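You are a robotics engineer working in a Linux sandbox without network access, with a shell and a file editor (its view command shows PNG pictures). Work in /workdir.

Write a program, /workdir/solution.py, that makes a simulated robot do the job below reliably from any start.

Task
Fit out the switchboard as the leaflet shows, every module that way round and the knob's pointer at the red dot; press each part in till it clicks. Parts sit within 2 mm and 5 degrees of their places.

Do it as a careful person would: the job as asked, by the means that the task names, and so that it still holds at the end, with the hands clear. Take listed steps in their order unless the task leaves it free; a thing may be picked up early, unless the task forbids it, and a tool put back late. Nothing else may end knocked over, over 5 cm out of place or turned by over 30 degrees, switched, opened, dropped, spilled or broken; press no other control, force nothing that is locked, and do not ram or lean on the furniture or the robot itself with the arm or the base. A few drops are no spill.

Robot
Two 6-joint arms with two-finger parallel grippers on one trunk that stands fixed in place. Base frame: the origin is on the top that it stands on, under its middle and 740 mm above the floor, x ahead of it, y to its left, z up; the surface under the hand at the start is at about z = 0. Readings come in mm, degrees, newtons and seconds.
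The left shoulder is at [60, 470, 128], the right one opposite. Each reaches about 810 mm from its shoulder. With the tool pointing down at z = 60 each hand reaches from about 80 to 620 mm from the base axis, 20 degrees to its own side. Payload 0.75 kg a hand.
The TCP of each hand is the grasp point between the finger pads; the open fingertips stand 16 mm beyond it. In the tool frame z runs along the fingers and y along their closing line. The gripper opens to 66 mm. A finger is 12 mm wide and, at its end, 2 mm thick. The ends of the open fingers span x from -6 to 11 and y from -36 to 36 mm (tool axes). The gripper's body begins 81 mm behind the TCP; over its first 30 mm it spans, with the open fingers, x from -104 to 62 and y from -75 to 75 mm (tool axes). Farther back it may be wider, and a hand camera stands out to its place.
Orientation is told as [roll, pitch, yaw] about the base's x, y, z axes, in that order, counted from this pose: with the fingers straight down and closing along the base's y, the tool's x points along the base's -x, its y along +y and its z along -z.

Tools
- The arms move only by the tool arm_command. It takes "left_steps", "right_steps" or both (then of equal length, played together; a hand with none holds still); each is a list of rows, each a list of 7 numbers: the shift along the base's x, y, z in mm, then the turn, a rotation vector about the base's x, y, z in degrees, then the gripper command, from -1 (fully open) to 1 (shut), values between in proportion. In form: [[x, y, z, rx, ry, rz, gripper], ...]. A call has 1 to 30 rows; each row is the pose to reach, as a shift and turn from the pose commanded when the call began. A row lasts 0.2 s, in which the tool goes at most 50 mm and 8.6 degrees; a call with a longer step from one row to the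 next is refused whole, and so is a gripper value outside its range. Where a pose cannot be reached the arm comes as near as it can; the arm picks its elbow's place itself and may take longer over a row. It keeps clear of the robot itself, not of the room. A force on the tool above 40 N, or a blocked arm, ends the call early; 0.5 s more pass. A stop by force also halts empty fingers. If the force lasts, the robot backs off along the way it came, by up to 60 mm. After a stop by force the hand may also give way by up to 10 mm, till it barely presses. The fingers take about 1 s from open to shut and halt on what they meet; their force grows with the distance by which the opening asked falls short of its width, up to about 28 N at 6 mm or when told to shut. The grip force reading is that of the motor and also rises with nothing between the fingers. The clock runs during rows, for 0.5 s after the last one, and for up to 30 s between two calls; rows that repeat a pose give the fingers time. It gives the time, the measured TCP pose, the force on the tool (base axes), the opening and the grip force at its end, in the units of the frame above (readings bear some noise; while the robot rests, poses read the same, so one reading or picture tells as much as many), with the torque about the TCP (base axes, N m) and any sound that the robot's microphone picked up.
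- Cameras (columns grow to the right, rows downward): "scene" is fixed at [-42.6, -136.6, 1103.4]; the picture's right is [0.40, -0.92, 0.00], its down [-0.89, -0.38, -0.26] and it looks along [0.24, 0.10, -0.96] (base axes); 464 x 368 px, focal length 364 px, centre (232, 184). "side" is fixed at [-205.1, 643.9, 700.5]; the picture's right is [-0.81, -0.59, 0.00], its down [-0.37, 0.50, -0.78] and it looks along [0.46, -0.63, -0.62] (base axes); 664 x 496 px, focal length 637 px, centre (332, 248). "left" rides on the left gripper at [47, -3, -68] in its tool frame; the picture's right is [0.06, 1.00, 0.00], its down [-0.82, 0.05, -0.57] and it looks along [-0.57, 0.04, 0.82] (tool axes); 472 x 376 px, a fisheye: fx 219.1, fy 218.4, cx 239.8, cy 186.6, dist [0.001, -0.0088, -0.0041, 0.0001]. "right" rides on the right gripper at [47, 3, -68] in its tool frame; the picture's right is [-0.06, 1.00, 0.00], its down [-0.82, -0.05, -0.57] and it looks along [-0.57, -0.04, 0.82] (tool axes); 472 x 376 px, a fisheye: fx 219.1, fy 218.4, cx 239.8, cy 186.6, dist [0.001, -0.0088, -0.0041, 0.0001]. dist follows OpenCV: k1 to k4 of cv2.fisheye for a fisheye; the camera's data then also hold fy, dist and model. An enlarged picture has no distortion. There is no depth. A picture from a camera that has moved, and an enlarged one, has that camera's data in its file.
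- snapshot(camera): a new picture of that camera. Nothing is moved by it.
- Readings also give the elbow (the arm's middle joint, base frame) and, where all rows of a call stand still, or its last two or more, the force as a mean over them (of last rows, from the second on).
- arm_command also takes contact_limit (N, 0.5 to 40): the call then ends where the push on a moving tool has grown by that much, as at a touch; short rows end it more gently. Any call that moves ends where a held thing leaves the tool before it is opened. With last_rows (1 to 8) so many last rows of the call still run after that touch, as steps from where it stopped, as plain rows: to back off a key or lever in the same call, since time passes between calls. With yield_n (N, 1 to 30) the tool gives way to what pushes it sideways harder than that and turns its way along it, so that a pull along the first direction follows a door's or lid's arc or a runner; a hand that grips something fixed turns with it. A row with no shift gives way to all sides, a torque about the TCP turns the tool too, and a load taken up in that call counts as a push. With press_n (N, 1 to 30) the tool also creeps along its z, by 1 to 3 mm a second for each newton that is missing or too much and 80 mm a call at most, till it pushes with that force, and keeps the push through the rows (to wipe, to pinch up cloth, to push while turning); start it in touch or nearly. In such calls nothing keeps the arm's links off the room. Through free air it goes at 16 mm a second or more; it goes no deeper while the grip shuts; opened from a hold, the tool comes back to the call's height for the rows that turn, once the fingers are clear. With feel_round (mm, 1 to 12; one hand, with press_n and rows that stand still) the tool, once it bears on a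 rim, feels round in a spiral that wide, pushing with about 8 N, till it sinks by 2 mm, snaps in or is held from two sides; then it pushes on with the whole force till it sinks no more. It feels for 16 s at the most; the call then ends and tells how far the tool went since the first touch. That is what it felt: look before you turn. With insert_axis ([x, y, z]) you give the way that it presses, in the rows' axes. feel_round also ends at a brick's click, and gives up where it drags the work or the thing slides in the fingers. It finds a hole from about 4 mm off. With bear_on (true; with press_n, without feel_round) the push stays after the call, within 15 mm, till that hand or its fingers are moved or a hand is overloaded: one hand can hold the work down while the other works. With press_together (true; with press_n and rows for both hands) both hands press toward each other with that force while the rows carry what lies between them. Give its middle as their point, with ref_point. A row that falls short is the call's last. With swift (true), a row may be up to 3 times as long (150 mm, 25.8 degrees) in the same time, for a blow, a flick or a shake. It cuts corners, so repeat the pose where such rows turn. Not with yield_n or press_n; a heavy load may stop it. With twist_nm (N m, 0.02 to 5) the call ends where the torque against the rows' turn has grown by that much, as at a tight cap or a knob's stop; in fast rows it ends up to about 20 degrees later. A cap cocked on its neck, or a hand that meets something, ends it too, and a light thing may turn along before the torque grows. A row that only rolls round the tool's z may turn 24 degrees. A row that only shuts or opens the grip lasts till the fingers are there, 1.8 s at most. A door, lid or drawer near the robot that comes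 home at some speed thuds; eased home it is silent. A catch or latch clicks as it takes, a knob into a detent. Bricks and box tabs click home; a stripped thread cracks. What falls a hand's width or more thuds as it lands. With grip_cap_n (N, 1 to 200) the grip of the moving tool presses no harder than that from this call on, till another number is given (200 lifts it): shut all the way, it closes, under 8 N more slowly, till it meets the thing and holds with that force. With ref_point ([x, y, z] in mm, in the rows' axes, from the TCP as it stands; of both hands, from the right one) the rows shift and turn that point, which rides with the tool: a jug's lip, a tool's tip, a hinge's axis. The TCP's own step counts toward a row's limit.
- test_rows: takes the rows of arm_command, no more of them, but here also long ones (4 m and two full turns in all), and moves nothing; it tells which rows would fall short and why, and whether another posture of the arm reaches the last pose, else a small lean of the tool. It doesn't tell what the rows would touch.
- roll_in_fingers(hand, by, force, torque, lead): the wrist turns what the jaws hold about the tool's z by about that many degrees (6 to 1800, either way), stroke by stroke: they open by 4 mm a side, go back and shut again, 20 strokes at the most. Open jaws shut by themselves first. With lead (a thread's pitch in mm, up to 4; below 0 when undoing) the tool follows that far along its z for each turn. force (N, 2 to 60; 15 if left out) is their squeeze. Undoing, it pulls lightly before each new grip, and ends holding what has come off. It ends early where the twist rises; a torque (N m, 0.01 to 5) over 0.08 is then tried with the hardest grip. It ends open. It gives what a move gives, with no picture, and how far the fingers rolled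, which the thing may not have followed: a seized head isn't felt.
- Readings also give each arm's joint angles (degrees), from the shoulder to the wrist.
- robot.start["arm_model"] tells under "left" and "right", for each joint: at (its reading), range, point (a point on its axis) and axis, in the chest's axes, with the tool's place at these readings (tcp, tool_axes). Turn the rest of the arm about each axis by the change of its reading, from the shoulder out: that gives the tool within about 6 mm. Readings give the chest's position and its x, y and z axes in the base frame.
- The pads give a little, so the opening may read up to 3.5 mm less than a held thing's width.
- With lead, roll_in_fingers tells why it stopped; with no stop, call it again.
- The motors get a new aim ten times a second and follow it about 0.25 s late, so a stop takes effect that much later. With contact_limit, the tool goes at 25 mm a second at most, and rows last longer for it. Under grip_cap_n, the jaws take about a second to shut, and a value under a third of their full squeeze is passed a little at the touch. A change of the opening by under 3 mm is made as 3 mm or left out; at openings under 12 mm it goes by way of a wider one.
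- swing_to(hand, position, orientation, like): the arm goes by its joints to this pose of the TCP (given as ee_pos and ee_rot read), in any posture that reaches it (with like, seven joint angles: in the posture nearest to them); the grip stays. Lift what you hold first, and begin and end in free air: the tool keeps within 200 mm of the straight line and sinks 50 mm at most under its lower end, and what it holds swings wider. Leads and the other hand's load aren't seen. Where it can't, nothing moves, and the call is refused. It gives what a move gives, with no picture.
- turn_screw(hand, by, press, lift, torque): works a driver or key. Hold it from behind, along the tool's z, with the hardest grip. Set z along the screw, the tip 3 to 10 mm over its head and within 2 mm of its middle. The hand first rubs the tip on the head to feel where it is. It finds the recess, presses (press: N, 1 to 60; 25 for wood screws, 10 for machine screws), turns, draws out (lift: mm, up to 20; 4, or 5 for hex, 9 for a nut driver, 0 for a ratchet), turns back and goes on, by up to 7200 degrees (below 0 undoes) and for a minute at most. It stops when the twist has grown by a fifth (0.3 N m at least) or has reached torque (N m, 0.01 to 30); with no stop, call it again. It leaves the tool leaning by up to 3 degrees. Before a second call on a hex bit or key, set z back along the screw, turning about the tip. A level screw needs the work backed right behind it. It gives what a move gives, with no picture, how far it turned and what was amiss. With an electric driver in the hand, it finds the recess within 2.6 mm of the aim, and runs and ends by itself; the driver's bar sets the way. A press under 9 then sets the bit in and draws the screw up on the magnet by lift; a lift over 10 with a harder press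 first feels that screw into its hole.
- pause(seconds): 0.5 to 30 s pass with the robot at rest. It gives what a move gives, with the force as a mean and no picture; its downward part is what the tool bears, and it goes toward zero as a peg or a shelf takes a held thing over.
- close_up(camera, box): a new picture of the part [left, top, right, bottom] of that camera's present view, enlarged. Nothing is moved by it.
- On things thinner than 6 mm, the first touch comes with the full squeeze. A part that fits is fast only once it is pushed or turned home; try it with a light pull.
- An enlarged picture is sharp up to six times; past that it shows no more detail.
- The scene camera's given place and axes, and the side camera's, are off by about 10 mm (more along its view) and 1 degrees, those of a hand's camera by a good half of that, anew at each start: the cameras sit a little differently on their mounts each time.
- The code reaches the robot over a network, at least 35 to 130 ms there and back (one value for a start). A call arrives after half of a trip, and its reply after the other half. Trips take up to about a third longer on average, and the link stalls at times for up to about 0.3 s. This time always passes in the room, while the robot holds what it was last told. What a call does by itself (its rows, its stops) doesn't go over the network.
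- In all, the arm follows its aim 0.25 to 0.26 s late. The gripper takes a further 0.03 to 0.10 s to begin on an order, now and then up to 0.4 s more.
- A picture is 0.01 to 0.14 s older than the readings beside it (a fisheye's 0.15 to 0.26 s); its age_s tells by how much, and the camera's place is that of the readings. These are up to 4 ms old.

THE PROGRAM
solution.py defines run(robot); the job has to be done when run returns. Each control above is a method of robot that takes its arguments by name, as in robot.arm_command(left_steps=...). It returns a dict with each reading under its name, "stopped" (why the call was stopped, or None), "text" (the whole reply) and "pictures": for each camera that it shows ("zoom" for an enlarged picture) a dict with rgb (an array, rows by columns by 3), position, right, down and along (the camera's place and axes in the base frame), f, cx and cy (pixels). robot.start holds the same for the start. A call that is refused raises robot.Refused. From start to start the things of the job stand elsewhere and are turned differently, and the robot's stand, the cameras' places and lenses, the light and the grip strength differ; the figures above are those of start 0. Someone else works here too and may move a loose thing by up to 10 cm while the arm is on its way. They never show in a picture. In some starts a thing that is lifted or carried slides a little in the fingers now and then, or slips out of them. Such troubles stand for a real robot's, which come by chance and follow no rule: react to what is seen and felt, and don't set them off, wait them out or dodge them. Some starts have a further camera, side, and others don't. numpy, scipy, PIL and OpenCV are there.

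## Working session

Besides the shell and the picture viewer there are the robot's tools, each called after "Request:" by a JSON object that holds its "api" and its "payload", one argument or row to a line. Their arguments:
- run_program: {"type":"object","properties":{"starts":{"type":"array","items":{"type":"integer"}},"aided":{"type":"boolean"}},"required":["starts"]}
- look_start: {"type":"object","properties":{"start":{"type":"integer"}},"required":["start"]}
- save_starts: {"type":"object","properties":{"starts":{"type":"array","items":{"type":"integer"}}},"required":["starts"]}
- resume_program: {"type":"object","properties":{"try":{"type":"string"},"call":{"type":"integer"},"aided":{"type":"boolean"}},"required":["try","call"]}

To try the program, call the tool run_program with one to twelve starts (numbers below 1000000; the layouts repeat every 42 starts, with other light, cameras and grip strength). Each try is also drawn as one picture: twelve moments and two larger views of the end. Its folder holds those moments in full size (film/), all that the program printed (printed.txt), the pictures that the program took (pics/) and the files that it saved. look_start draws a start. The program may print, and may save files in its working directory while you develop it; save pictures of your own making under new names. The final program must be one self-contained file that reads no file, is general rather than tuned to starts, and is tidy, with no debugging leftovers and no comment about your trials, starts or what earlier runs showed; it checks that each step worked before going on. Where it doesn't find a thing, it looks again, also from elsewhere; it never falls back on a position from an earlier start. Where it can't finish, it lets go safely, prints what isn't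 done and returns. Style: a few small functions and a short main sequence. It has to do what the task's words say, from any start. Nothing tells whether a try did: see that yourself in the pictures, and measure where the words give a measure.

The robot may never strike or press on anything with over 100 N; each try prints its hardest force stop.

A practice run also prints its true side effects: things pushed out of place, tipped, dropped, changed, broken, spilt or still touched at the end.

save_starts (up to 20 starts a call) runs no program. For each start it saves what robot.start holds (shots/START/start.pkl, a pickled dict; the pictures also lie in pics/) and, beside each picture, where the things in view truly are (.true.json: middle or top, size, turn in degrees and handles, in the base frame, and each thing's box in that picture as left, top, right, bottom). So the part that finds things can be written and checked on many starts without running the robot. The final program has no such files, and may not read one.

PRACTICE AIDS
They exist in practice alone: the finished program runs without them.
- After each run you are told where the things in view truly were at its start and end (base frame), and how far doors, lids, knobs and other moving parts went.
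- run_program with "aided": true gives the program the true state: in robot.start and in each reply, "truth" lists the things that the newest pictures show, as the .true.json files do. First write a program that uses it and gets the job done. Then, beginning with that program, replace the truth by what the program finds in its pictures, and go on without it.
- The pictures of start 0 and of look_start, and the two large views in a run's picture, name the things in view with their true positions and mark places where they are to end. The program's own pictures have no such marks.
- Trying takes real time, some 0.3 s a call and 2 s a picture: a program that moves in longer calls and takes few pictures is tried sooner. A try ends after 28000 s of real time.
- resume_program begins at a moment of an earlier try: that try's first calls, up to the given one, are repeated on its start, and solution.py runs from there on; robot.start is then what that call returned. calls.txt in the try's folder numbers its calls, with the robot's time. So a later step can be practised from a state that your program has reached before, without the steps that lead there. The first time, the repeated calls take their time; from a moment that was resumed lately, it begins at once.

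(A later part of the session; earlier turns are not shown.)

```bash
cd /workdir && ls && wc -l src/*.py && cat make.sh && cat rec.py
```

```text
cal.pkl
calib.pkl
devlib.py
dv.py
exp1.py
exp2.py
exp3.py
make.sh
mont.py
o1.txt
o2.txt
pics
rec.py
rect.py
runs
shots
solution.py
src
start0
t1.py
t10.py
t11.py
t12.py
t13.py
t14.py
t2.py
t3.py
t4.py
t5.py
t6.py
t6b.py
t7.py
t8.py
t9.py
v
x1.py
x2.py
   78 src/a_base.py
   85 src/b_shape.py
   63 src/c_models.py
  190 src/d_view.py
   56 src/e_kin.py
  114 src/f_arm.py
   89 src/g_find.py
  166 src/h_plan.py
  350 src/i_job.py
 1191 total
#!/bin/bash
# make.sh dev | final
cd /workdir
if [ "$1" = final ]; then cat src/*.py | grep -v '#dev' > solution.py; else cat src/*.py rec.py > solution.py; fi
python3 -c "import solution" && wc -l solution.py


# ---- dev only: record every call
import pickle, time, traceback
np.set_printoptions(precision=2, suppress=True, linewidth=200)
class Rec:
    def __init__(s, robot):
        s.r=robot; s.start=robot.start; s.Refused=robot.Refused; s.log=[('start',{},robot.start)]
    def __getattr__(s, name):
        f=getattr(s.r,name)
        def call(**kw):
            r=f(**kw); r2=dict(r); r2['pictures']={k:{**p,'rgb':cv2.imencode('.png',p['rgb'])[1]} for k,p in r['pictures'].items()}; s.log.append((name,kw,r2)); return r
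        return call
NOTES=[]; KEPT=[]; REC=[None]
def note(*a):
    line=f'{len(REC[0].log)-1 if REC[0] else 0:4d} '+' '.join(f'{x:.2f}' if isinstance(x,(float,np.floating)) else str(x) for x in a); NOTES.append(line)
    if not REC[0]: print(line)
def keep(**k): KEPT.append(dict(call=len(REC[0].log)-1 if REC[0] else 0,**k))
_run=run
def run(robot):
    REC[0]=r=Rec(robot); t=time.time(); c=time.process_time()
    try: _run(r)
    except Exception: NOTES.append(traceback.format_exc()); print(NOTES[-1][-600:])
    finally:
        open('notes.txt','w').write('\n'.join(NOTES)+'\n'); pickle.dump(dict(log=r.log,kept=KEPT),open('rec.pkl','wb'))
        print('real',round(time.time()-t),'cpu',round(time.process_time()-c),'fitted',sum('FITTED' in n for n in NOTES),'misses',sum('MISS' in n for n in NOTES))
```

```bash
cd /workdir && cat src/a_base.py src/b_shape.py src/c_models.py
```

```text
import copy

import cv2
import numpy as np
from scipy.spatial import ConvexHull
from scipy.spatial.transform import Rotation

# ---------------------------------------------------------------- poses (4 x 4, mm and degrees)

X, Y, Z = np.eye(3)
SAME = np.eye(4)


def pose(at=(0, 0, 0), turn=(0, 0, 0)):
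    T = np.eye(4)
    T[:3, :3] = cv2.Rodrigues(np.radians(np.array(turn, float)))[0]
    T[:3, 3] = at
    return T


def turned(axis, degrees):
    return pose(turn=np.multiply(axis, degrees))


def raised(T, height):
    return pose((0, 0, height)) @ T


def inv(T):
    return np.linalg.inv(T)


def carry(T, points):
    return np.asarray(points) @ T[:3, :3].T + T[:3, 3]


def norm(v):
    return np.linalg.norm(v, axis=-1)


def unit(v):
    return v / (norm(v)[..., None] + 1e-12)


def step(A, B):
    """Shift and turn, both in the outer axes, that bring pose A to pose B."""
    turn = Rotation.from_matrix(B[:3, :3] @ A[:3, :3].T).as_rotvec(degrees=True)
    return np.r_[B[:3, 3] - A[:3, 3], turn]


def stepped(T, d):
    """Pose T after the shift and turn d."""
    return pose(T[:3, 3] + d[:3], d[3:6]) @ pose(-T[:3, 3]) @ T


def apart(A, B):
    """Distance and angle between two poses."""
    return norm(step(A, B).reshape(2, 3))


def heading(v):
    return np.degrees(np.arctan2(v[1], v[0]))


def lean(v):
    """Angle of a unit vector from straight up."""
    return np.degrees(np.arccos(np.clip(v[2], -1, 1)))


def solve(residuals, x, rounds=5):
    """Gauss-Newton: the x that makes the residuals small."""
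    for _ in range(rounds):
        r = residuals(x)
        J = np.stack([(residuals(x + d) - r) / 1e-3 for d in 1e-3 * np.eye(len(x))], 1)
        x = x - np.linalg.lstsq(J, r, rcond=None)[0]
    return x


# ---------------------------------------------------------------- shapes made of convex pieces

TABLE, WHITE, GREY, DARK, BLACK, RED, BLUE, GOLD, WOOD, HOLE = range(10)


class Piece:
    """The hull of some corners, rounded off by `bevel`, of one stuff."""

    def __init__(self, stuff, corners, bevel=0.0, spacing=2.0):
        self.stuff, self.corners, self.bevel = stuff, np.array(corners, float), bevel
        hull = ConvexHull(self.corners)
        self.planes = np.unique(hull.equations.round(6) + 0.0, axis=0) - [0, 0, 0, bevel]
        rims = []
        for i, face in enumerate(hull.simplices):
            for k, j in enumerate(hull.neighbors[i]):
                n1, n2 = hull.equations[i, :3], hull.equations[j, :3]
                a, b = self.corners[np.delete(face, k)]
                length = np.linalg.norm(b - a)
                if i < j and n1 @ n2 < 0.9999 and length > 0.3:
                    count = int(np.ceil(length / spacing))
                    rims += [np.r_[a + (b - a) * (s + 0.5) / count, unit(b - a), n1, n2, bevel]
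                             for s in range(count)]
        self.rims = np.array(rims)

    def moved(self, T):
        piece, R = copy.copy(self), T[:3, :3].T
        piece.corners, piece.planes = carry(T, self.corners), self.planes @ inv(T)
        piece.rims = np.hstack([carry(T, self.rims[:, :3]), *[self.rims[:, k:k + 3] @ R for k in (3, 6, 9)], self.rims[:, 12:]])
        return piece


def block(stuff, x, y, z, bevel=0.0, place=np.eye(4), spacing=2.0):
    """A cuboid; each extent is a (low, high) pair or a size about zero."""
    ends = [np.array(e if np.ndim(e) else (-e / 2, e / 2)) + [bevel, -bevel] for e in (x, y, z)]
    corners = [(a, b, c) for a in ends[0] for b in ends[1] for c in ends[2]]
    return Piece(stuff, carry(place, corners), bevel, spacing)


def drum(stuff, x, y, radius, z, sides=12):
    around = np.linspace(0, 2 * np.pi, sides, endpoint=False)
    radius *= 1 + (np.pi / sides) ** 2 / 3
    return Piece(stuff, [(x + radius * np.cos(a), y + radius * np.sin(a), h) for a in around for h in z])


def film(z, layer=1):
    """The z extent of a mark printed on a face at height z."""
    return z, z + 0.02 * layer


class Shape:
    def __init__(self, *pieces):
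        self.pieces = pieces
        self.stuffs = np.array([p.stuff for p in pieces])
        self.planes = np.vstack([p.planes for p in pieces]).astype(np.float32)
        self.firsts = np.cumsum([0] + [len(p.planes) for p in pieces[:-1]])
        self.rims = np.vstack([p.rims for p in pieces])
        self.owners = np.repeat(np.arange(len(pieces)), [len(p.rims) for p in pieces])
        self.corners = np.vstack([p.corners for p in pieces])
        self.middle = (self.corners.min(0) + self.corners.max(0)) / 2
        self.radius = norm(self.corners - self.middle).max() + 2

    def hit(self, T, eye, rays):
        """For rays from `eye`, the distance to the shape at pose T and the piece that is met."""
        eye, rays = carry(inv(T), eye), rays @ T[:3, :3]
        sight = self.middle - eye
        near = np.flatnonzero((rays @ sight) ** 2 > sight @ sight - self.radius ** 2)
        along = self.planes[:, :3] @ rays[near].T.astype(np.float32)
        t = -(self.planes @ np.r_[eye, 1].astype(np.float32))[:, None] / (along + np.float32(1e-12))
        enter = np.maximum.reduceat(np.where(along < 0, t, 0), self.firsts)
        enter[enter >= np.minimum.reduceat(np.where(along < 0, np.inf, t), self.firsts)] = np.inf
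        depth, piece = np.full(len(rays), np.inf), np.zeros(len(rays), int)
        depth[near], piece[near] = enter.min(0), enter.argmin(0)
        return depth, piece


def stuff_along(things, eye, rays):
    """Distance and stuff of the nearest of `things`, (shape, pose) pairs, on each ray."""
    depth, stuff = np.full(len(rays), np.inf), np.full(len(rays), TABLE)
    for shape, T in things:
        t, piece = shape.hit(T, eye, rays)
        nearer = t < depth
        depth[nearer], stuff[nearer] = t[nearer], shape.stuffs[piece[nearer]]
    return depth, stuff


# ---------------------------------------------------------------- the parts

G = dict(bw=4.8, bl=37.3, bh=19.6, cw=0.4, cl=44.6, ch=28.6, cb=0.8, bb=0.5,
         rw=15., rl=38.2, rz=29.1, rt=4.1, ry=0., mw=10.3, ml=4.6, my=14.8,
         s0y=11.46, s0r=4.1, s1x=8.15, s1y=0., s1r=2.25, s2x=9.45, s2y=-10.4, s2r=2.95,
         fw=31., fl=20.5, fy=-7.5, fh=1., fdy=13.5, fdr=4.1,
         rr=18.2, rdr=1.9, rsr=3., rsh=40., rbr=1.15,
         kr=12.9, kh=17., kw=2.45, k0=2.2, k1=12.7,
         FL=206., FW=58.8, FH=8., Fl=182., Fw=47., Fb=0.6,
         BL=240., BW=176., BH=40., GL=192., GW=50., GY=43., bay=38.8, rib=3.2, pitch=22.5, Bb=1.2)


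for _k in 'bl bh cl ch rw rl rz mw ml my s0y s0r s1x s1r s2x s2y s2r fw fl fy fdy fdr rr'.split(): G[_k] *= 1.012
G.update(bw=4.6, cw=0.1, unit=22.62)


def module(cap, units, *marks):
    wide = G['unit'] * units
    return Shape(block(DARK, wide - G['bw'], G['bl'], (0, G['bh']), G['bb']),
                 block(cap, wide - G['cw'], G['cl'], (G['bh'], G['ch']), G['cb']), *marks)


def switch(cap, mark, corners):
    rocker = pose((0, G['ry'], G['rz']), X * G['rt'])
    return module(cap, 1, block(cap, G['rw'], G['rl'], (-3, 1), 0.4, rocker),
                  Piece(mark, carry(rocker, [(s * x, y, z) for x, y in corners for s in (-1, 1) for z in film(1)]), spacing=1))


def build():
    top = film(G['ch'])
    dots = [(G['rr'] * np.cos(a), G['rr'] * np.sin(a)) for a in np.radians(90 - 50 * np.arange(5))]
    bar = [(G['mw'] / 2, G['my'] + s * G['ml'] / 2) for s in (-1, 1)]
    S = dict(
        light=switch(WHITE, RED, bar), power=switch(RED, WHITE, bar),
        bell=switch(BLUE, WHITE, [(0.5, -2.4), (3.3, -5), (5.2, -13.1)]),
        socket=module(WHITE, 2, drum(BLACK, 0, G['s0y'], G['s0r'], top),
                      *[drum(BLACK, s * G[k + 'x'], G[k + 'y'], G[k + 'r'], top) for s in (-1, 1) for k in ('s1', 's2')]),
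        fuse=module(BLACK, 2, block(WHITE, G['fw'], (G['fy'] - G['fl'] / 2, G['fy'] + G['fl'] / 2), (G['ch'] - 2, G['ch'] + G['fh']), 0.5),
                    drum(RED, 0, G['fdy'], G['fdr'], top)),
        regulator=module(GREY, 2, drum(RED, *dots[0], G['rdr'], top), *[drum(BLACK, *d, G['rbr'], top, 8) for d in dots[1:]],
                         drum(GREY, 0, 0, G['rsr'], (G['ch'], G['rsh']))),
        knob=Shape(drum(WHITE, 0, 0, G['kr'], (0, G['kh']), 24),
                   block(RED, G['kw'], (G['k0'], G['k1']), film(G['kh']), spacing=0.5)),
        frame=Shape(*[block(GOLD, G['FL'], sorted((s * G['Fw'] / 2, s * G['FW'] / 2)), (0, G['FH']), G['Fb'], spacing=4) for s in (-1, 1)],
                    *[block(GOLD, sorted((s * G['Fl'] / 2, s * G['FL'] / 2)), G['FW'], (0, G['FH']), G['Fb']) for s in (-1, 1)]))
    pieces = [block(WOOD, G['BL'], G['BW'], (-G['BH'], 0), G['Bb'], spacing=6)]
    for s, widths in ((1, (1, 1, 1, 1, 1, 1, 2)), (-1, (2, 1, 2, 1, 2))):
        row = pose((0, s * G['GY'], 0))
        pieces.append(block(GREY, G['GL'], G['GW'], film(0), place=row, spacing=4))
        x = -4 * G['pitch']
        for w in widths:
            pieces.append(block(HOLE, (x + G['rib'] / 2, x + w * G['pitch'] - G['rib'] / 2), G['bay'], film(0, 2), place=row, spacing=4))
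            x += w * G['pitch']
    S['box'] = Shape(*pieces)
    S['finger'] = Shape(Piece(BLACK, [(s * x, y, z) for s in (-1, 1) for x, ys, z in
                                      ((5.05, (0, 1.6), 16), (17.8, (3.25, 13.9), -30), (28, (3, 24), -70)) for y in ys], spacing=1))
    S['leaflet'] = Shape(block(WHITE, (0, 1), 420, (0, 297), place=turned(Y, 30), spacing=8))
    return S


SHAPES = build()
```

```bash
cd /workdir && cat src/d_view.py src/e_kin.py
```

```text
# ---------------------------------------------------------------- pictures

TABLE_RGB = np.array([100, 130, 95.])
# Per stuff: mean and spread of (log brightness, greenness, warmth).
COLOURS = np.array([
    [0.00, 0.26, 0.05, 0.35, 0.07, 0.10],
    [0.60, 0.00, 0.08, 0.30, 0.05, 0.12],
    [0.35, 0.00, 0.03, 0.30, 0.05, 0.10],
    [-0.50, 0.00, 0.05, 0.50, 0.05, 0.12],
    [-1.10, 0.00, 0.05, 0.55, 0.07, 0.15],
    [-0.15, -0.60, 1.20, 0.45, 0.25, 0.40],
    [-0.20, 0.05, -0.90, 0.45, 0.15, 0.35],
    [0.35, 0.20, 0.75, 0.35, 0.10, 0.25],
    [-0.40, -0.12, 0.75, 0.50, 0.12, 0.30],
    [-0.90, -0.04, 0.30, 0.55, 0.09, 0.35]], np.float32)


def tint(rgb):
    r, g, b = np.moveaxis(np.log(rgb + 12), -1, 0)
    return np.stack([np.log((rgb.mean(-1) + 12) / 120), g - (r + b) / 2, r - b], -1)


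def misfit(tints, stuff):
    """How badly colours suit a stuff, as a squared distance."""
    return (((tints - COLOURS[stuff, :3]) / COLOURS[stuff, 3:]) ** 2).sum(-1)


def suits(tints, stuff):
    return 1 / (1 + (misfit(tints, stuff) / 7) ** 2)


class View:
    """A picture, balanced on the table's green, and its camera's pose T."""

    def __init__(self, picture, gain=None):
        self.f = np.array([picture['f'], picture.get('fy', picture['f'])])
        self.centre = np.array([picture['cx'], picture['cy']]) - 0.5
        self.dist = picture.get('dist')
        self.T = pose(picture['position'])
        self.T[:3, :3] = Rotation.from_matrix(np.c_[picture['right'], picture['down'], picture['along']]).as_matrix()
        rgb = picture['rgb'].astype(np.float32)
        few = rgb[::4, ::4].reshape(-1, 3)
        green = few[(few[:, 1] ** 2 > 1.35 * few[:, 0] * few[:, 2]) & (few[:, 1] > few.max(1) - 1) & (few[:, 1] > 40)]
        self.gain = TABLE_RGB / np.median(green, 0) if gain is None and len(green) > 50 else gain
        self.rgb = rgb * np.float32(1 if self.gain is None else self.gain)
        self.size = np.array(rgb.shape[1::-1])

    def bent(self, angle):
        return angle * np.polyval([*self.dist[::-1], 1], angle ** 2)

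    def pixels(self, points):
        p = carry(inv(self.T), points)
        if self.dist is None:
            return p[..., :2] / np.maximum(p[..., 2:], 1e-3) * self.f + self.centre
        angle = np.arctan2(np.linalg.norm(p[..., :2], axis=-1, keepdims=True), p[..., 2:])
        return unit(p[..., :2]) * self.bent(np.minimum(angle, 1.5)) * self.f + self.centre

    def rays(self, pixels):
        p = (pixels - self.centre) / self.f
        if self.dist is None:
            return unit(np.c_[p, np.ones(len(p))]) @ self.T[:3, :3].T
        angles = np.linspace(0, 1.5, 200)
        angle = np.interp(np.linalg.norm(p, axis=1), self.bent(angles), angles)
        return np.c_[unit(p) * np.sin(angle)[:, None], np.cos(angle)] @ self.T[:3, :3].T

    def spots(self, pixels, height):
        """Where the pixels' rays come down to a height."""
        rays = self.rays(np.atleast_2d(pixels))
        return self.T[:3, 3] + rays * (height - self.T[2, 3]) / np.minimum(rays[:, 2:], -0.02)

    def shows(self, pixels, margin=3):
        inside = ((pixels > margin) & (pixels < self.size - 1 - margin)).all(-1)
        if self.dist is not None:
            inside &= np.linalg.norm((pixels - self.centre) / self.f, axis=-1) < 1.02
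        return inside

    def colours(self, pixels):
        return cv2.remap(self.rgb, pixels.astype(np.float32), None, cv2.INTER_LINEAR,
                         borderMode=cv2.BORDER_REPLICATE)


# ---------------------------------------------------------------- fitting a shape's outlines to a picture

def outline(view, shape, T, others):
    """Visible points of the shape's outlines: place, outward image normal, stuff inside and outside."""
    eye, rims = view.T[:3, 3], shape.rims
    sight = unit(rims[:, :3] - carry(inv(T), eye))
    out = unit(np.cross(rims[:, 3:6], sight))
    out *= np.sign(((rims[:, 6:9] + rims[:, 9:12]) * out).sum(1))[:, None]
    points = rims[:, :3] + out * rims[:, 12:]
    pixels = view.pixels(carry(T, points))
    keep = ((rims[:, 6:9] * sight).sum(1) * (rims[:, 9:12] * sight).sum(1) < 0) & view.shows(pixels)
    index = np.flatnonzero(keep)
    points, pixels, inner = points[keep], pixels[keep], shape.stuffs[shape.owners[keep]]
    along = unit(view.pixels(carry(T, points + 0.1 * rims[keep, 3:6])) - pixels)
    normal = np.c_[along[:, 1], -along[:, 0]]
    normal *= np.sign(((view.pixels(carry(T, points + 0.1 * out[keep])) - pixels) * normal).sum(1))[:, None]
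    distance = np.linalg.norm(carry(T, points) - eye, axis=1)
    span = (1.5 + 0.3 * view.f[0] / distance)[:, None]
    rays = view.rays(np.vstack([pixels - span * normal, pixels + span * normal]))
    depth, stuff = (a.reshape(2, -1) for a in stuff_along([(shape, T)] + others, eye, rays))
    slack = 1.5 + 6 * span[:, 0] * distance / view.f[0]
    seen = (stuff[0] == inner) & (stuff[1] != inner) & (depth.min(0) > distance - slack)
    return index[seen], points[seen], pixels[seen], normal[seen], inner[seen], stuff[1][seen]


def edges(view, pixels, normal, inner, outer, reach):
    """How far along each normal the wanted change of colour lies, and how clear it is (0 to 1)."""
    s = np.arange(-reach - 3, reach + 4)
    line = pixels[:, None] + s[:, None] * normal[:, None]
    aside = 1.2 * np.c_[normal[:, 1], -normal[:, 0]][:, None]
    rgb = sum(view.colours(line + k * aside) for k in (-1, 0, 1)) / 3
    tints = tint(rgb)
    own, other = suits(tints, inner[:, None]), suits(tints, outer[:, None])
    slope = np.linalg.norm(rgb[:, 2:] - rgb[:, :-2], axis=2)
    before, here, after = slope[:, 1:-3], slope[:, 2:-2], slope[:, 3:-1]
    clear = here / (here + 12) * own[:, :-6] * np.maximum(other, 0.5 * (1 - own))[:, 6:]
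    clear *= (here >= before) & (here >= after)
    rows, best = np.arange(len(pixels)), (clear * np.exp(-(s[3:-3] / reach) ** 2)).argmax(1)
    a, b, c = before[rows, best], here[rows, best], after[rows, best]
    return s[3:-3][best] + np.clip((a - c) / (2 * (a + c - 2 * b) - 1e-6), -0.5, 0.5), clear[rows, best]


def fit(views, shape, T, others=(), sigma=(20, 20, 20, 10, 10, 10), reaches=(16, 10, 6, 4, 3), start=None):
    """The pose near T (spread `sigma`) whose outlines lie on the edges, and the share of them that do."""
    wanted, sigma, share = T, np.array(sigma, float), 0.0
    T = T if start is None else start
    for reach in reaches:
        found = []
        for view in views:
            _, points, pixels, normal, inner, outer = outline(view, shape, T, list(others))
            if len(points):
                off, clear = edges(view, pixels, normal, inner, outer, reach)
                found.append((view, points, pixels + off[:, None] * normal, normal, clear))
        if sum(len(f[1]) for f in found) < 15:
            return T, 0.0
        clear = np.concatenate([f[4] for f in found])

        def gaps(T):
            return np.concatenate([((v.pixels(carry(T, p)) - u) * n).sum(1) for v, p, u, n, _ in found])

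        gap = gaps(T)
        J = np.stack([(gaps(stepped(T, 0.01 * d)) - gap) / 0.01 for d in np.eye(6)], 1)
        d, prior = np.zeros(6), step(wanted, T)
        for soft in np.geomspace(reach, max(0.6, reach / 6), 6):
            w = clear / (1 + ((gap + J @ d) / soft) ** 2) ** 2 / (2 * soft) ** 2
            d = -np.linalg.solve(J.T @ (J * w[:, None]) + np.diag(sigma ** -2), J.T @ (w * gap) + prior / sigma ** 2)
        T = stepped(T, d)
        share = np.mean(np.minimum(1, clear / 0.2) * (np.abs(gap + J @ d) < 1.8))
    return T, share


def sweep(view, guesses, others, reach, grain):
    """Slide each (shape, pose) guess by up to `reach` mm; gives the area that speaks for it, and its pose."""
    eye, play = view.T[:3, 3], int(reach / grain)
    corners = np.vstack([carry(T, shape.corners) for shape, T in guesses])
    stride = grain * view.f[0] / norm(corners.mean(0) - eye)
    pixels = np.clip(view.pixels(corners), -300, view.size + 300)
    low, high = pixels.min(0) - (play + 3) * stride, pixels.max(0) + (play + 4) * stride
    grid = np.stack(np.meshgrid(*[np.arange(a, b, stride) for a, b in zip(low, high)]), -1)
    rays = view.rays(grid.reshape(-1, 2)).reshape(*grid.shape[:2], 3)
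    depth, behind = (a.reshape(grid.shape[:2]) for a in stuff_along(others, eye, rays.reshape(-1, 3)))
    hidden = (behind != TABLE) & (eye[2] + np.minimum(depth, 1e4) * rays[..., 2] > corners[:, 2].max())
    tints = tint(sum(view.colours(grid + stride * np.array(d)) for d in ((.1, .3), (.3, -.1), (-.1, -.3), (-.3, .1))) / 4)
    shown, ground = np.float32(view.shows(grid, 0) & ~hidden), suits(tints, behind)
    votes = [shown * (ground - 1) / 2] + [shown * (suits(tints, stuff) - ground) for stuff in range(1, len(COLOURS))]
    inner = rays[play:len(rays) - play, play:rays.shape[1] - play]
    results = []
    for shape, T in guesses:
        drawn = stuff_along([(shape, T)], eye, inner.reshape(-1, 3))[1].reshape(inner.shape[:2])
        near = cv2.dilate(np.uint8(drawn), np.ones((5, 5))) > 0
        total = sum(cv2.matchTemplate(votes[s], np.float32(near & (drawn == s)), cv2.TM_CCORR) for s in np.unique(drawn))
        row, column = np.unravel_index(total.argmax(), total.shape)
        middle = carry(T, shape.middle)
        there = view.spots(view.pixels(middle) + stride * np.array([column - play, row - play]), middle[2])[0]
        results.append((total.max() * grain ** 2, pose(there - middle) @ T if play else T))
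    return results


def lock(views, shape, T, others, sigma, good, tries=12, reaches=(24, 16, 10, 6, 4, 3, 3)):
    """Like fit, but begun from several sides until the share is `good`."""
    best, dice = (T, 0.0), np.random.default_rng(0)
    for k in range(tries):
        start = stepped(best[0] if k % 2 else T, dice.normal(0, sigma) * 0.4 * (k > 0))
        best = max(best, fit(views, shape, T, others, sigma, reaches, start), key=lambda found: found[1])
        if best[1] > good:
            break
    return best


# ---------------------------------------------------------------- an arm's joints

SIDES = dict(left=1, right=-1)
DOWN = np.diag([-1., 1, -1, 1])
AXES = np.array([Z, Y, Y, X, Y, X])
UPPER, FORE, HAND = np.array([59.55, 0, 300]), 300, 199.7
LINKS = [SAME, pose(UPPER, -90 * Y), pose(FORE * X), SAME, SAME, pose(HAND * X, 90 * Y)]
MASSES = [(1, 0.8, UPPER / 2), (2, 0.6, 130 * X), (2, 0.2, FORE * X), (4, 0.7, 90 * X)]
GIVE = np.array([0.2, 0.2, 0.12, 0.7, 0.35, 0.7])  # degrees per N m


def shoulder(side):
    return np.array([60, 470 * SIDES[side], 128.])


def chain(side, q):
    """The frames of the six joints at the angles q, and the tool's."""
    frames, T = [], pose(shoulder(side))
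    for axis, angle, link in zip(AXES, q, LINKS):
        frames.append(T @ turned(axis, angle))
        T = frames[-1] @ link
    return np.array(frames + [T])


def tool_at(side, q):
    return chain(side, q)[6]


def angles(side, T):
    """Joint angles for one tool pose or many; the elbow's is 0 beyond the reach."""
    wrist = T[..., :3, 3] - HAND * T[..., :3, 2] - shoulder(side)
    out, up, far, upper = norm(wrist[..., :2]), wrist[..., 2], norm(wrist), norm(UPPER)
    waist = np.arctan2(wrist[..., 1], wrist[..., 0])
    rise = np.arctan2(out, up) - np.arccos(np.minimum(1, (upper ** 2 + far ** 2 - FORE ** 2) / (2 * upper * far)))
    dip = np.arctan2(upper * np.cos(rise) - up, out - upper * np.sin(rise))
    fore = Rotation.from_euler('ZY', np.stack([waist, dip], -1)).as_matrix()
    M = fore.swapaxes(-1, -2) @ T[..., :3, :3] @ LINKS[5][:3, :3].T
    rise -= np.arctan2(UPPER[0], UPPER[2])
    return np.degrees(np.stack([waist, rise, (dip - rise + np.pi / 2) * (far < upper + FORE),
                                np.arctan2(M[..., 1, 0], -M[..., 2, 0]), np.arccos(np.clip(M[..., 0, 0], -1, 1)),
                                np.arctan2(M[..., 0, 1], M[..., 0, 2])], -1))


def torques(side, q, push=(0, 0, 0), weight=1):
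    """What the arm's weight and a force on the tool put on each joint (N m)."""
    frames = chain(side, q)
    loads = [(j, carry(frames[j], at), -9.8 * mass * weight * Z) for j, mass, at in MASSES] + [(5, frames[6, :3, 3], push)]
    axes = np.einsum('jab,jb->ja', frames[:6, :3, :3], AXES)
    return sum((np.cross(at - frames[:6, :3, 3], force) * axes).sum(1) * (np.arange(6) <= j) for j, at, force in loads) / 1000


def within(q, elbow):
    """Whether joint angles are well inside their ranges, with the elbow bent at least so far."""
    return ((q > [-150, -95, elbow, -110, 14, -166]) & (q < [150, 68, 170, 110, 121, 166])).all(-1)
```

```bash
cd /workdir && cat src/f_arm.py src/g_find.py
```

```text
# ---------------------------------------------------------------- cameras and arms

class Miss(Exception):
    """A step did not work."""


class Camera:
    """Takes pictures; `mend` brings the place that is told for it to its true place."""

    def __init__(self, robot, name):
        self.robot, self.name, self.mend, self.wide = robot, name, SAME, None

    def view(self, picture, gain=None):
        view = View(picture, gain)
        view.T = self.mend @ view.T
        return view

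    def look(self):
        self.wide = self.view(self.robot.snapshot(camera=self.name)['pictures'][self.name])
        return self.wide

    def zoom(self, points, margin):
        """An enlarged picture of the points, with a margin in mm."""
        pixels = self.wide.pixels(points)
        margin *= self.wide.f[0] / norm(points.mean(0) - self.wide.T[:3, 3])
        box = np.clip([pixels.min(0) - margin, pixels.max(0) + margin], 0, self.wide.size).astype(int)
        if (box[1] - box[0]).min() < 12:
            return self.wide
        return self.view(self.robot.close_up(camera=self.name, box=box.ravel().tolist())['pictures']['zoom'], self.wide.gain)


class Arm(Camera):
    """One arm. Its angles q and tool pose T are the readings with the joints' offsets taken out."""

    def __init__(self, robot, side):
        super().__init__(robot, side)
        self.offsets, self.mount = np.zeros(6), SAME
        self.opening, self.part, self.hold, self.snaps = 66, None, None, 0
        self.read(robot.start)
        self.aimed = self.aim(self.readings, 0)
        self.lens = inv(self.told) @ View(robot.start['pictures'][side]).T

    def read(self, reply):
        turn = Rotation.from_euler('xyz', reply[self.name + '_ee_rot'], degrees=True).as_rotvec(degrees=True)
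        self.told = pose(reply[self.name + '_ee_pos'], turn) @ DOWN
        self.readings, self.gap = angles(self.name, self.told), reply[self.name + '_finger_gap']
        self.snaps += any(sound in str(reply.get('heard')) for sound in ('snap', 'click'))
        self.reply = reply  #dev
        self.adjust(self.offsets, self.mount)

    def adjust(self, offsets, mount):
        self.offsets, self.mount, self.q = offsets, mount, self.readings + offsets
        self.T = tool_at(self.name, self.q)
        self.mend = self.T @ mount @ inv(self.told)

    def fingers(self):
        return [(SHAPES['finger'], self.T @ turned(Z, a) @ pose(Y * self.gap / 2)) for a in (0, 180)]

    def friction(self, q):
        """By how much each joint's aim has to lead it (degrees)."""
        return 0.85 * np.array([0.1, 0.5 + 0.075 * abs(torques(self.name, q)[1]), 0.37, 0.1, 0.2, 0.17])

    def aim(self, q, lead, push=0):
        return q + lead - GIVE * torques(self.name, q, push * Z)

    def send(self, poses, pace=42, rest=1, **options):
        """Command the way from the first of the poses through the others; True if nothing stopped it."""
        way = [poses[0]]
        for A, B in zip(poses, poses[1:]):
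            count = int(max(apart(A, B) / [pace, 7.6])) + 1
            way += [stepped(A, step(A, B) * (k + 1) / count) for k in range(count)]
        way += [way[-1]] * rest
        while len(way) > 1:
            count = next((k for k, T in enumerate(way[:30]) if apart(way[0], T)[1] > 150), min(30, len(way) - 1))
            rows = [[*map(float, step(way[0], T)), float(1 - self.opening / 33)] for T in way[1:count + 1]]
            reply = self.robot.arm_command(**{self.name + '_steps': rows}, **options)
            self.read(reply)
            if reply['stopped']:
                note('   STOP', self.name, self.T[:3, 3], reply['stopped'])  #dev
                self.aimed = self.readings
                return False
            way = way[count:]
        return True

    def play(self, path, push=0, **options):
        """Run the joints through the path, their aims leading them by sag, friction and a downward push."""
        began = q = self.readings
        band, aims = self.friction(q), [self.aimed]
        lead = np.clip(self.aimed - self.aim(q, 0), -band, band)
        for goal in np.array(path) - self.offsets:
            band = self.friction(goal)
            q, lead = goal, np.clip(lead + 20 * (goal - q), -band, band)
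            aims.append(self.aim(q, lead, push))
        if not self.send([tool_at(self.name, a) for a in aims], **options):
            return False
        self.aimed = aims[-1]
        if not push and 'contact_limit' not in options:
            left = np.clip(self.aimed - self.aim(self.readings, 0), -band, band)
            self.aimed = self.aim(self.readings, np.where(np.abs(self.readings - began) > 0.15, lead, left))
        return True

    def line(self, T, **options):
        """Straight to the pose T."""
        count = int(max(apart(self.T, T) / [30, 7])) + 1
        path = angles(self.name, np.array([stepped(self.T, step(self.T, T) * (k + 1) / count) for k in range(count)]))
        if not within(path, 16).all():
            raise Miss('out of reach')
        return self.play(path, **options)

    def grip(self, opening):
        self.opening = opening
        self.send([SAME, SAME], rest=0)


# ---------------------------------------------------------------- finding things

NARROW, WIDE = ('light', 'power', 'bell'), ('socket', 'fuse', 'regulator')
SMALL = NARROW + WIDE + ('knob',)
CELL, CORNER = 3, np.array([-240, -720])
GRID = CORNER + CELL * np.indices((360, 480)).transpose(1, 2, 0)


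def cells(points):
    """Where points fall on the table's grid."""
    index = np.clip(((points[..., :2] - CORNER) / CELL + 0.5).astype(int), 0, np.array(GRID.shape[:2]) - 1)
    return index[..., 0], index[..., 1]


def disc(radius):
    return cv2.getStructuringElement(cv2.MORPH_ELLIPSE, (2 * round(radius / CELL) + 1,) * 2)


def from_above(view, height):
    """The picture's tints on the table's grid, and where the picture shows it."""
    points = np.dstack([GRID, np.full(GRID.shape[:2], height)])
    pixels, sight = view.pixels(points), unit(view.T[:3, 3] - points)
    return tint(view.colours(pixels)), view.shows(pixels, 0) & (sight[..., 2] > 0.45)


def rests(kind):
    """The ways in which a part can lie, about the origin; upright first."""
    tilts = [0 * X] + dict(frame=[], box=[], knob=[180 * X, 90 * Y, -90 * Y]).get(
        kind, [83.6 * Y, -83.6 * Y, 79.5 * X, -79.5 * X, 180 * X])
    shape = SHAPES[kind]
    ways = [pose(turn=tilt) @ pose(-shape.middle) for tilt in tilts]
    return [raised(T, -min(carry(T, p.corners)[:, 2].min() - p.bevel for p in shape.pieces)) for T in ways]


def lying(kinds, spot, ways=3, turns=range(0, 360, 15)):
    """Guesses, (kind, pose), of parts lying at a spot."""
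    return [(kind, pose(spot, a * Z) @ rest) for kind in kinds for rest in RESTS[kind][:ways] for a in turns]


def twins(kind, T):
    """The kinds and poses that have the same outline."""
    kinds, turns = (NARROW, 2) if kind in NARROW else (WIDE, 4) if kind in WIDE else ([kind], dict(knob=24, box=2).get(kind, 1))
    return [(k, T @ turned(Z, 360 * n / turns)) for k in kinds for n in range(turns)]


def ranked(view, guesses, others, reach, grain):
    """The guesses, slid to where they suit the picture, the best first: (score, kind, pose)."""
    found = sweep(view, [(SHAPES[kind], T) for kind, T in guesses], others, reach, grain)
    return sorted([(score, kind, T) for (score, T), (kind, _) in zip(found, guesses)], key=lambda f: -f[0])


def recognise(view, guesses, others, reach, sigma, grain=2.0, tries=3):
    """The kind and pose that the picture shows best, and the share of its outlines that are seen."""
    results = []
    for _, kind, T in ranked(view, guesses, others, reach, grain)[:tries]:
        T, _ = fit([view], SHAPES[kind], T, others, sigma, (24, 14, 8, 5))
        score, kind, T = ranked(view, twins(kind, T), others, 0, grain / 3)[0]
        T, share = fit([view], SHAPES[kind], T, others, sigma, (8, 5, 3))
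        results.append((score * (1 + share), kind, T, share))
    return max(results, key=lambda r: r[0])[1:]


def paint(canvas, points, value):
    cv2.fillConvexPoly(canvas, cv2.convexHull(np.int32(np.c_[cells(points)[::-1]])), float(value))


def green_cells(view, height=0):
    tints, seen = from_above(view, height)
    return cv2.morphologyEx(np.uint8(seen & (suits(tints, TABLE) > 0.5)), cv2.MORPH_OPEN, disc(3))


def lumps(view, known):
    """Spots on the table, away from the known things, where something of a part's size and colours lies."""
    (tints, seen), green = from_above(view, 15), green_cells(view, 15)
    table, taken = np.zeros_like(green), np.zeros_like(green)
    paint(table, GRID[green > 0], 1)
    for shape, T in known:
        paint(taken, view.spots(view.pixels(carry(T, shape.corners)), 15), 1)
    solid = cv2.morphologyEx(table & np.uint8(seen) & ~green & ~cv2.dilate(taken, disc(6)), cv2.MORPH_OPEN, disc(6))
    solid &= ~cv2.morphologyEx(solid, cv2.MORPH_OPEN, disc(39))
    bright = np.isin(np.argmin([misfit(tints, stuff) for stuff in range(len(COLOURS))], 0), (WHITE, GREY, RED, BLUE))
    amount = cv2.GaussianBlur(np.float32(solid) * (0.2 + bright), (0, 0), 10 / CELL)
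    peaks = (amount > 0.25) & (amount == cv2.dilate(amount, disc(18))) & (cv2.blur(np.float32(green), (31, 31)) > 0.2)
    return [np.r_[spot, 0] for spot in GRID[peaks][np.argsort(-amount[peaks])]]


RESTS = {kind: rests(kind) for kind in SMALL + ('frame', 'box')}
```

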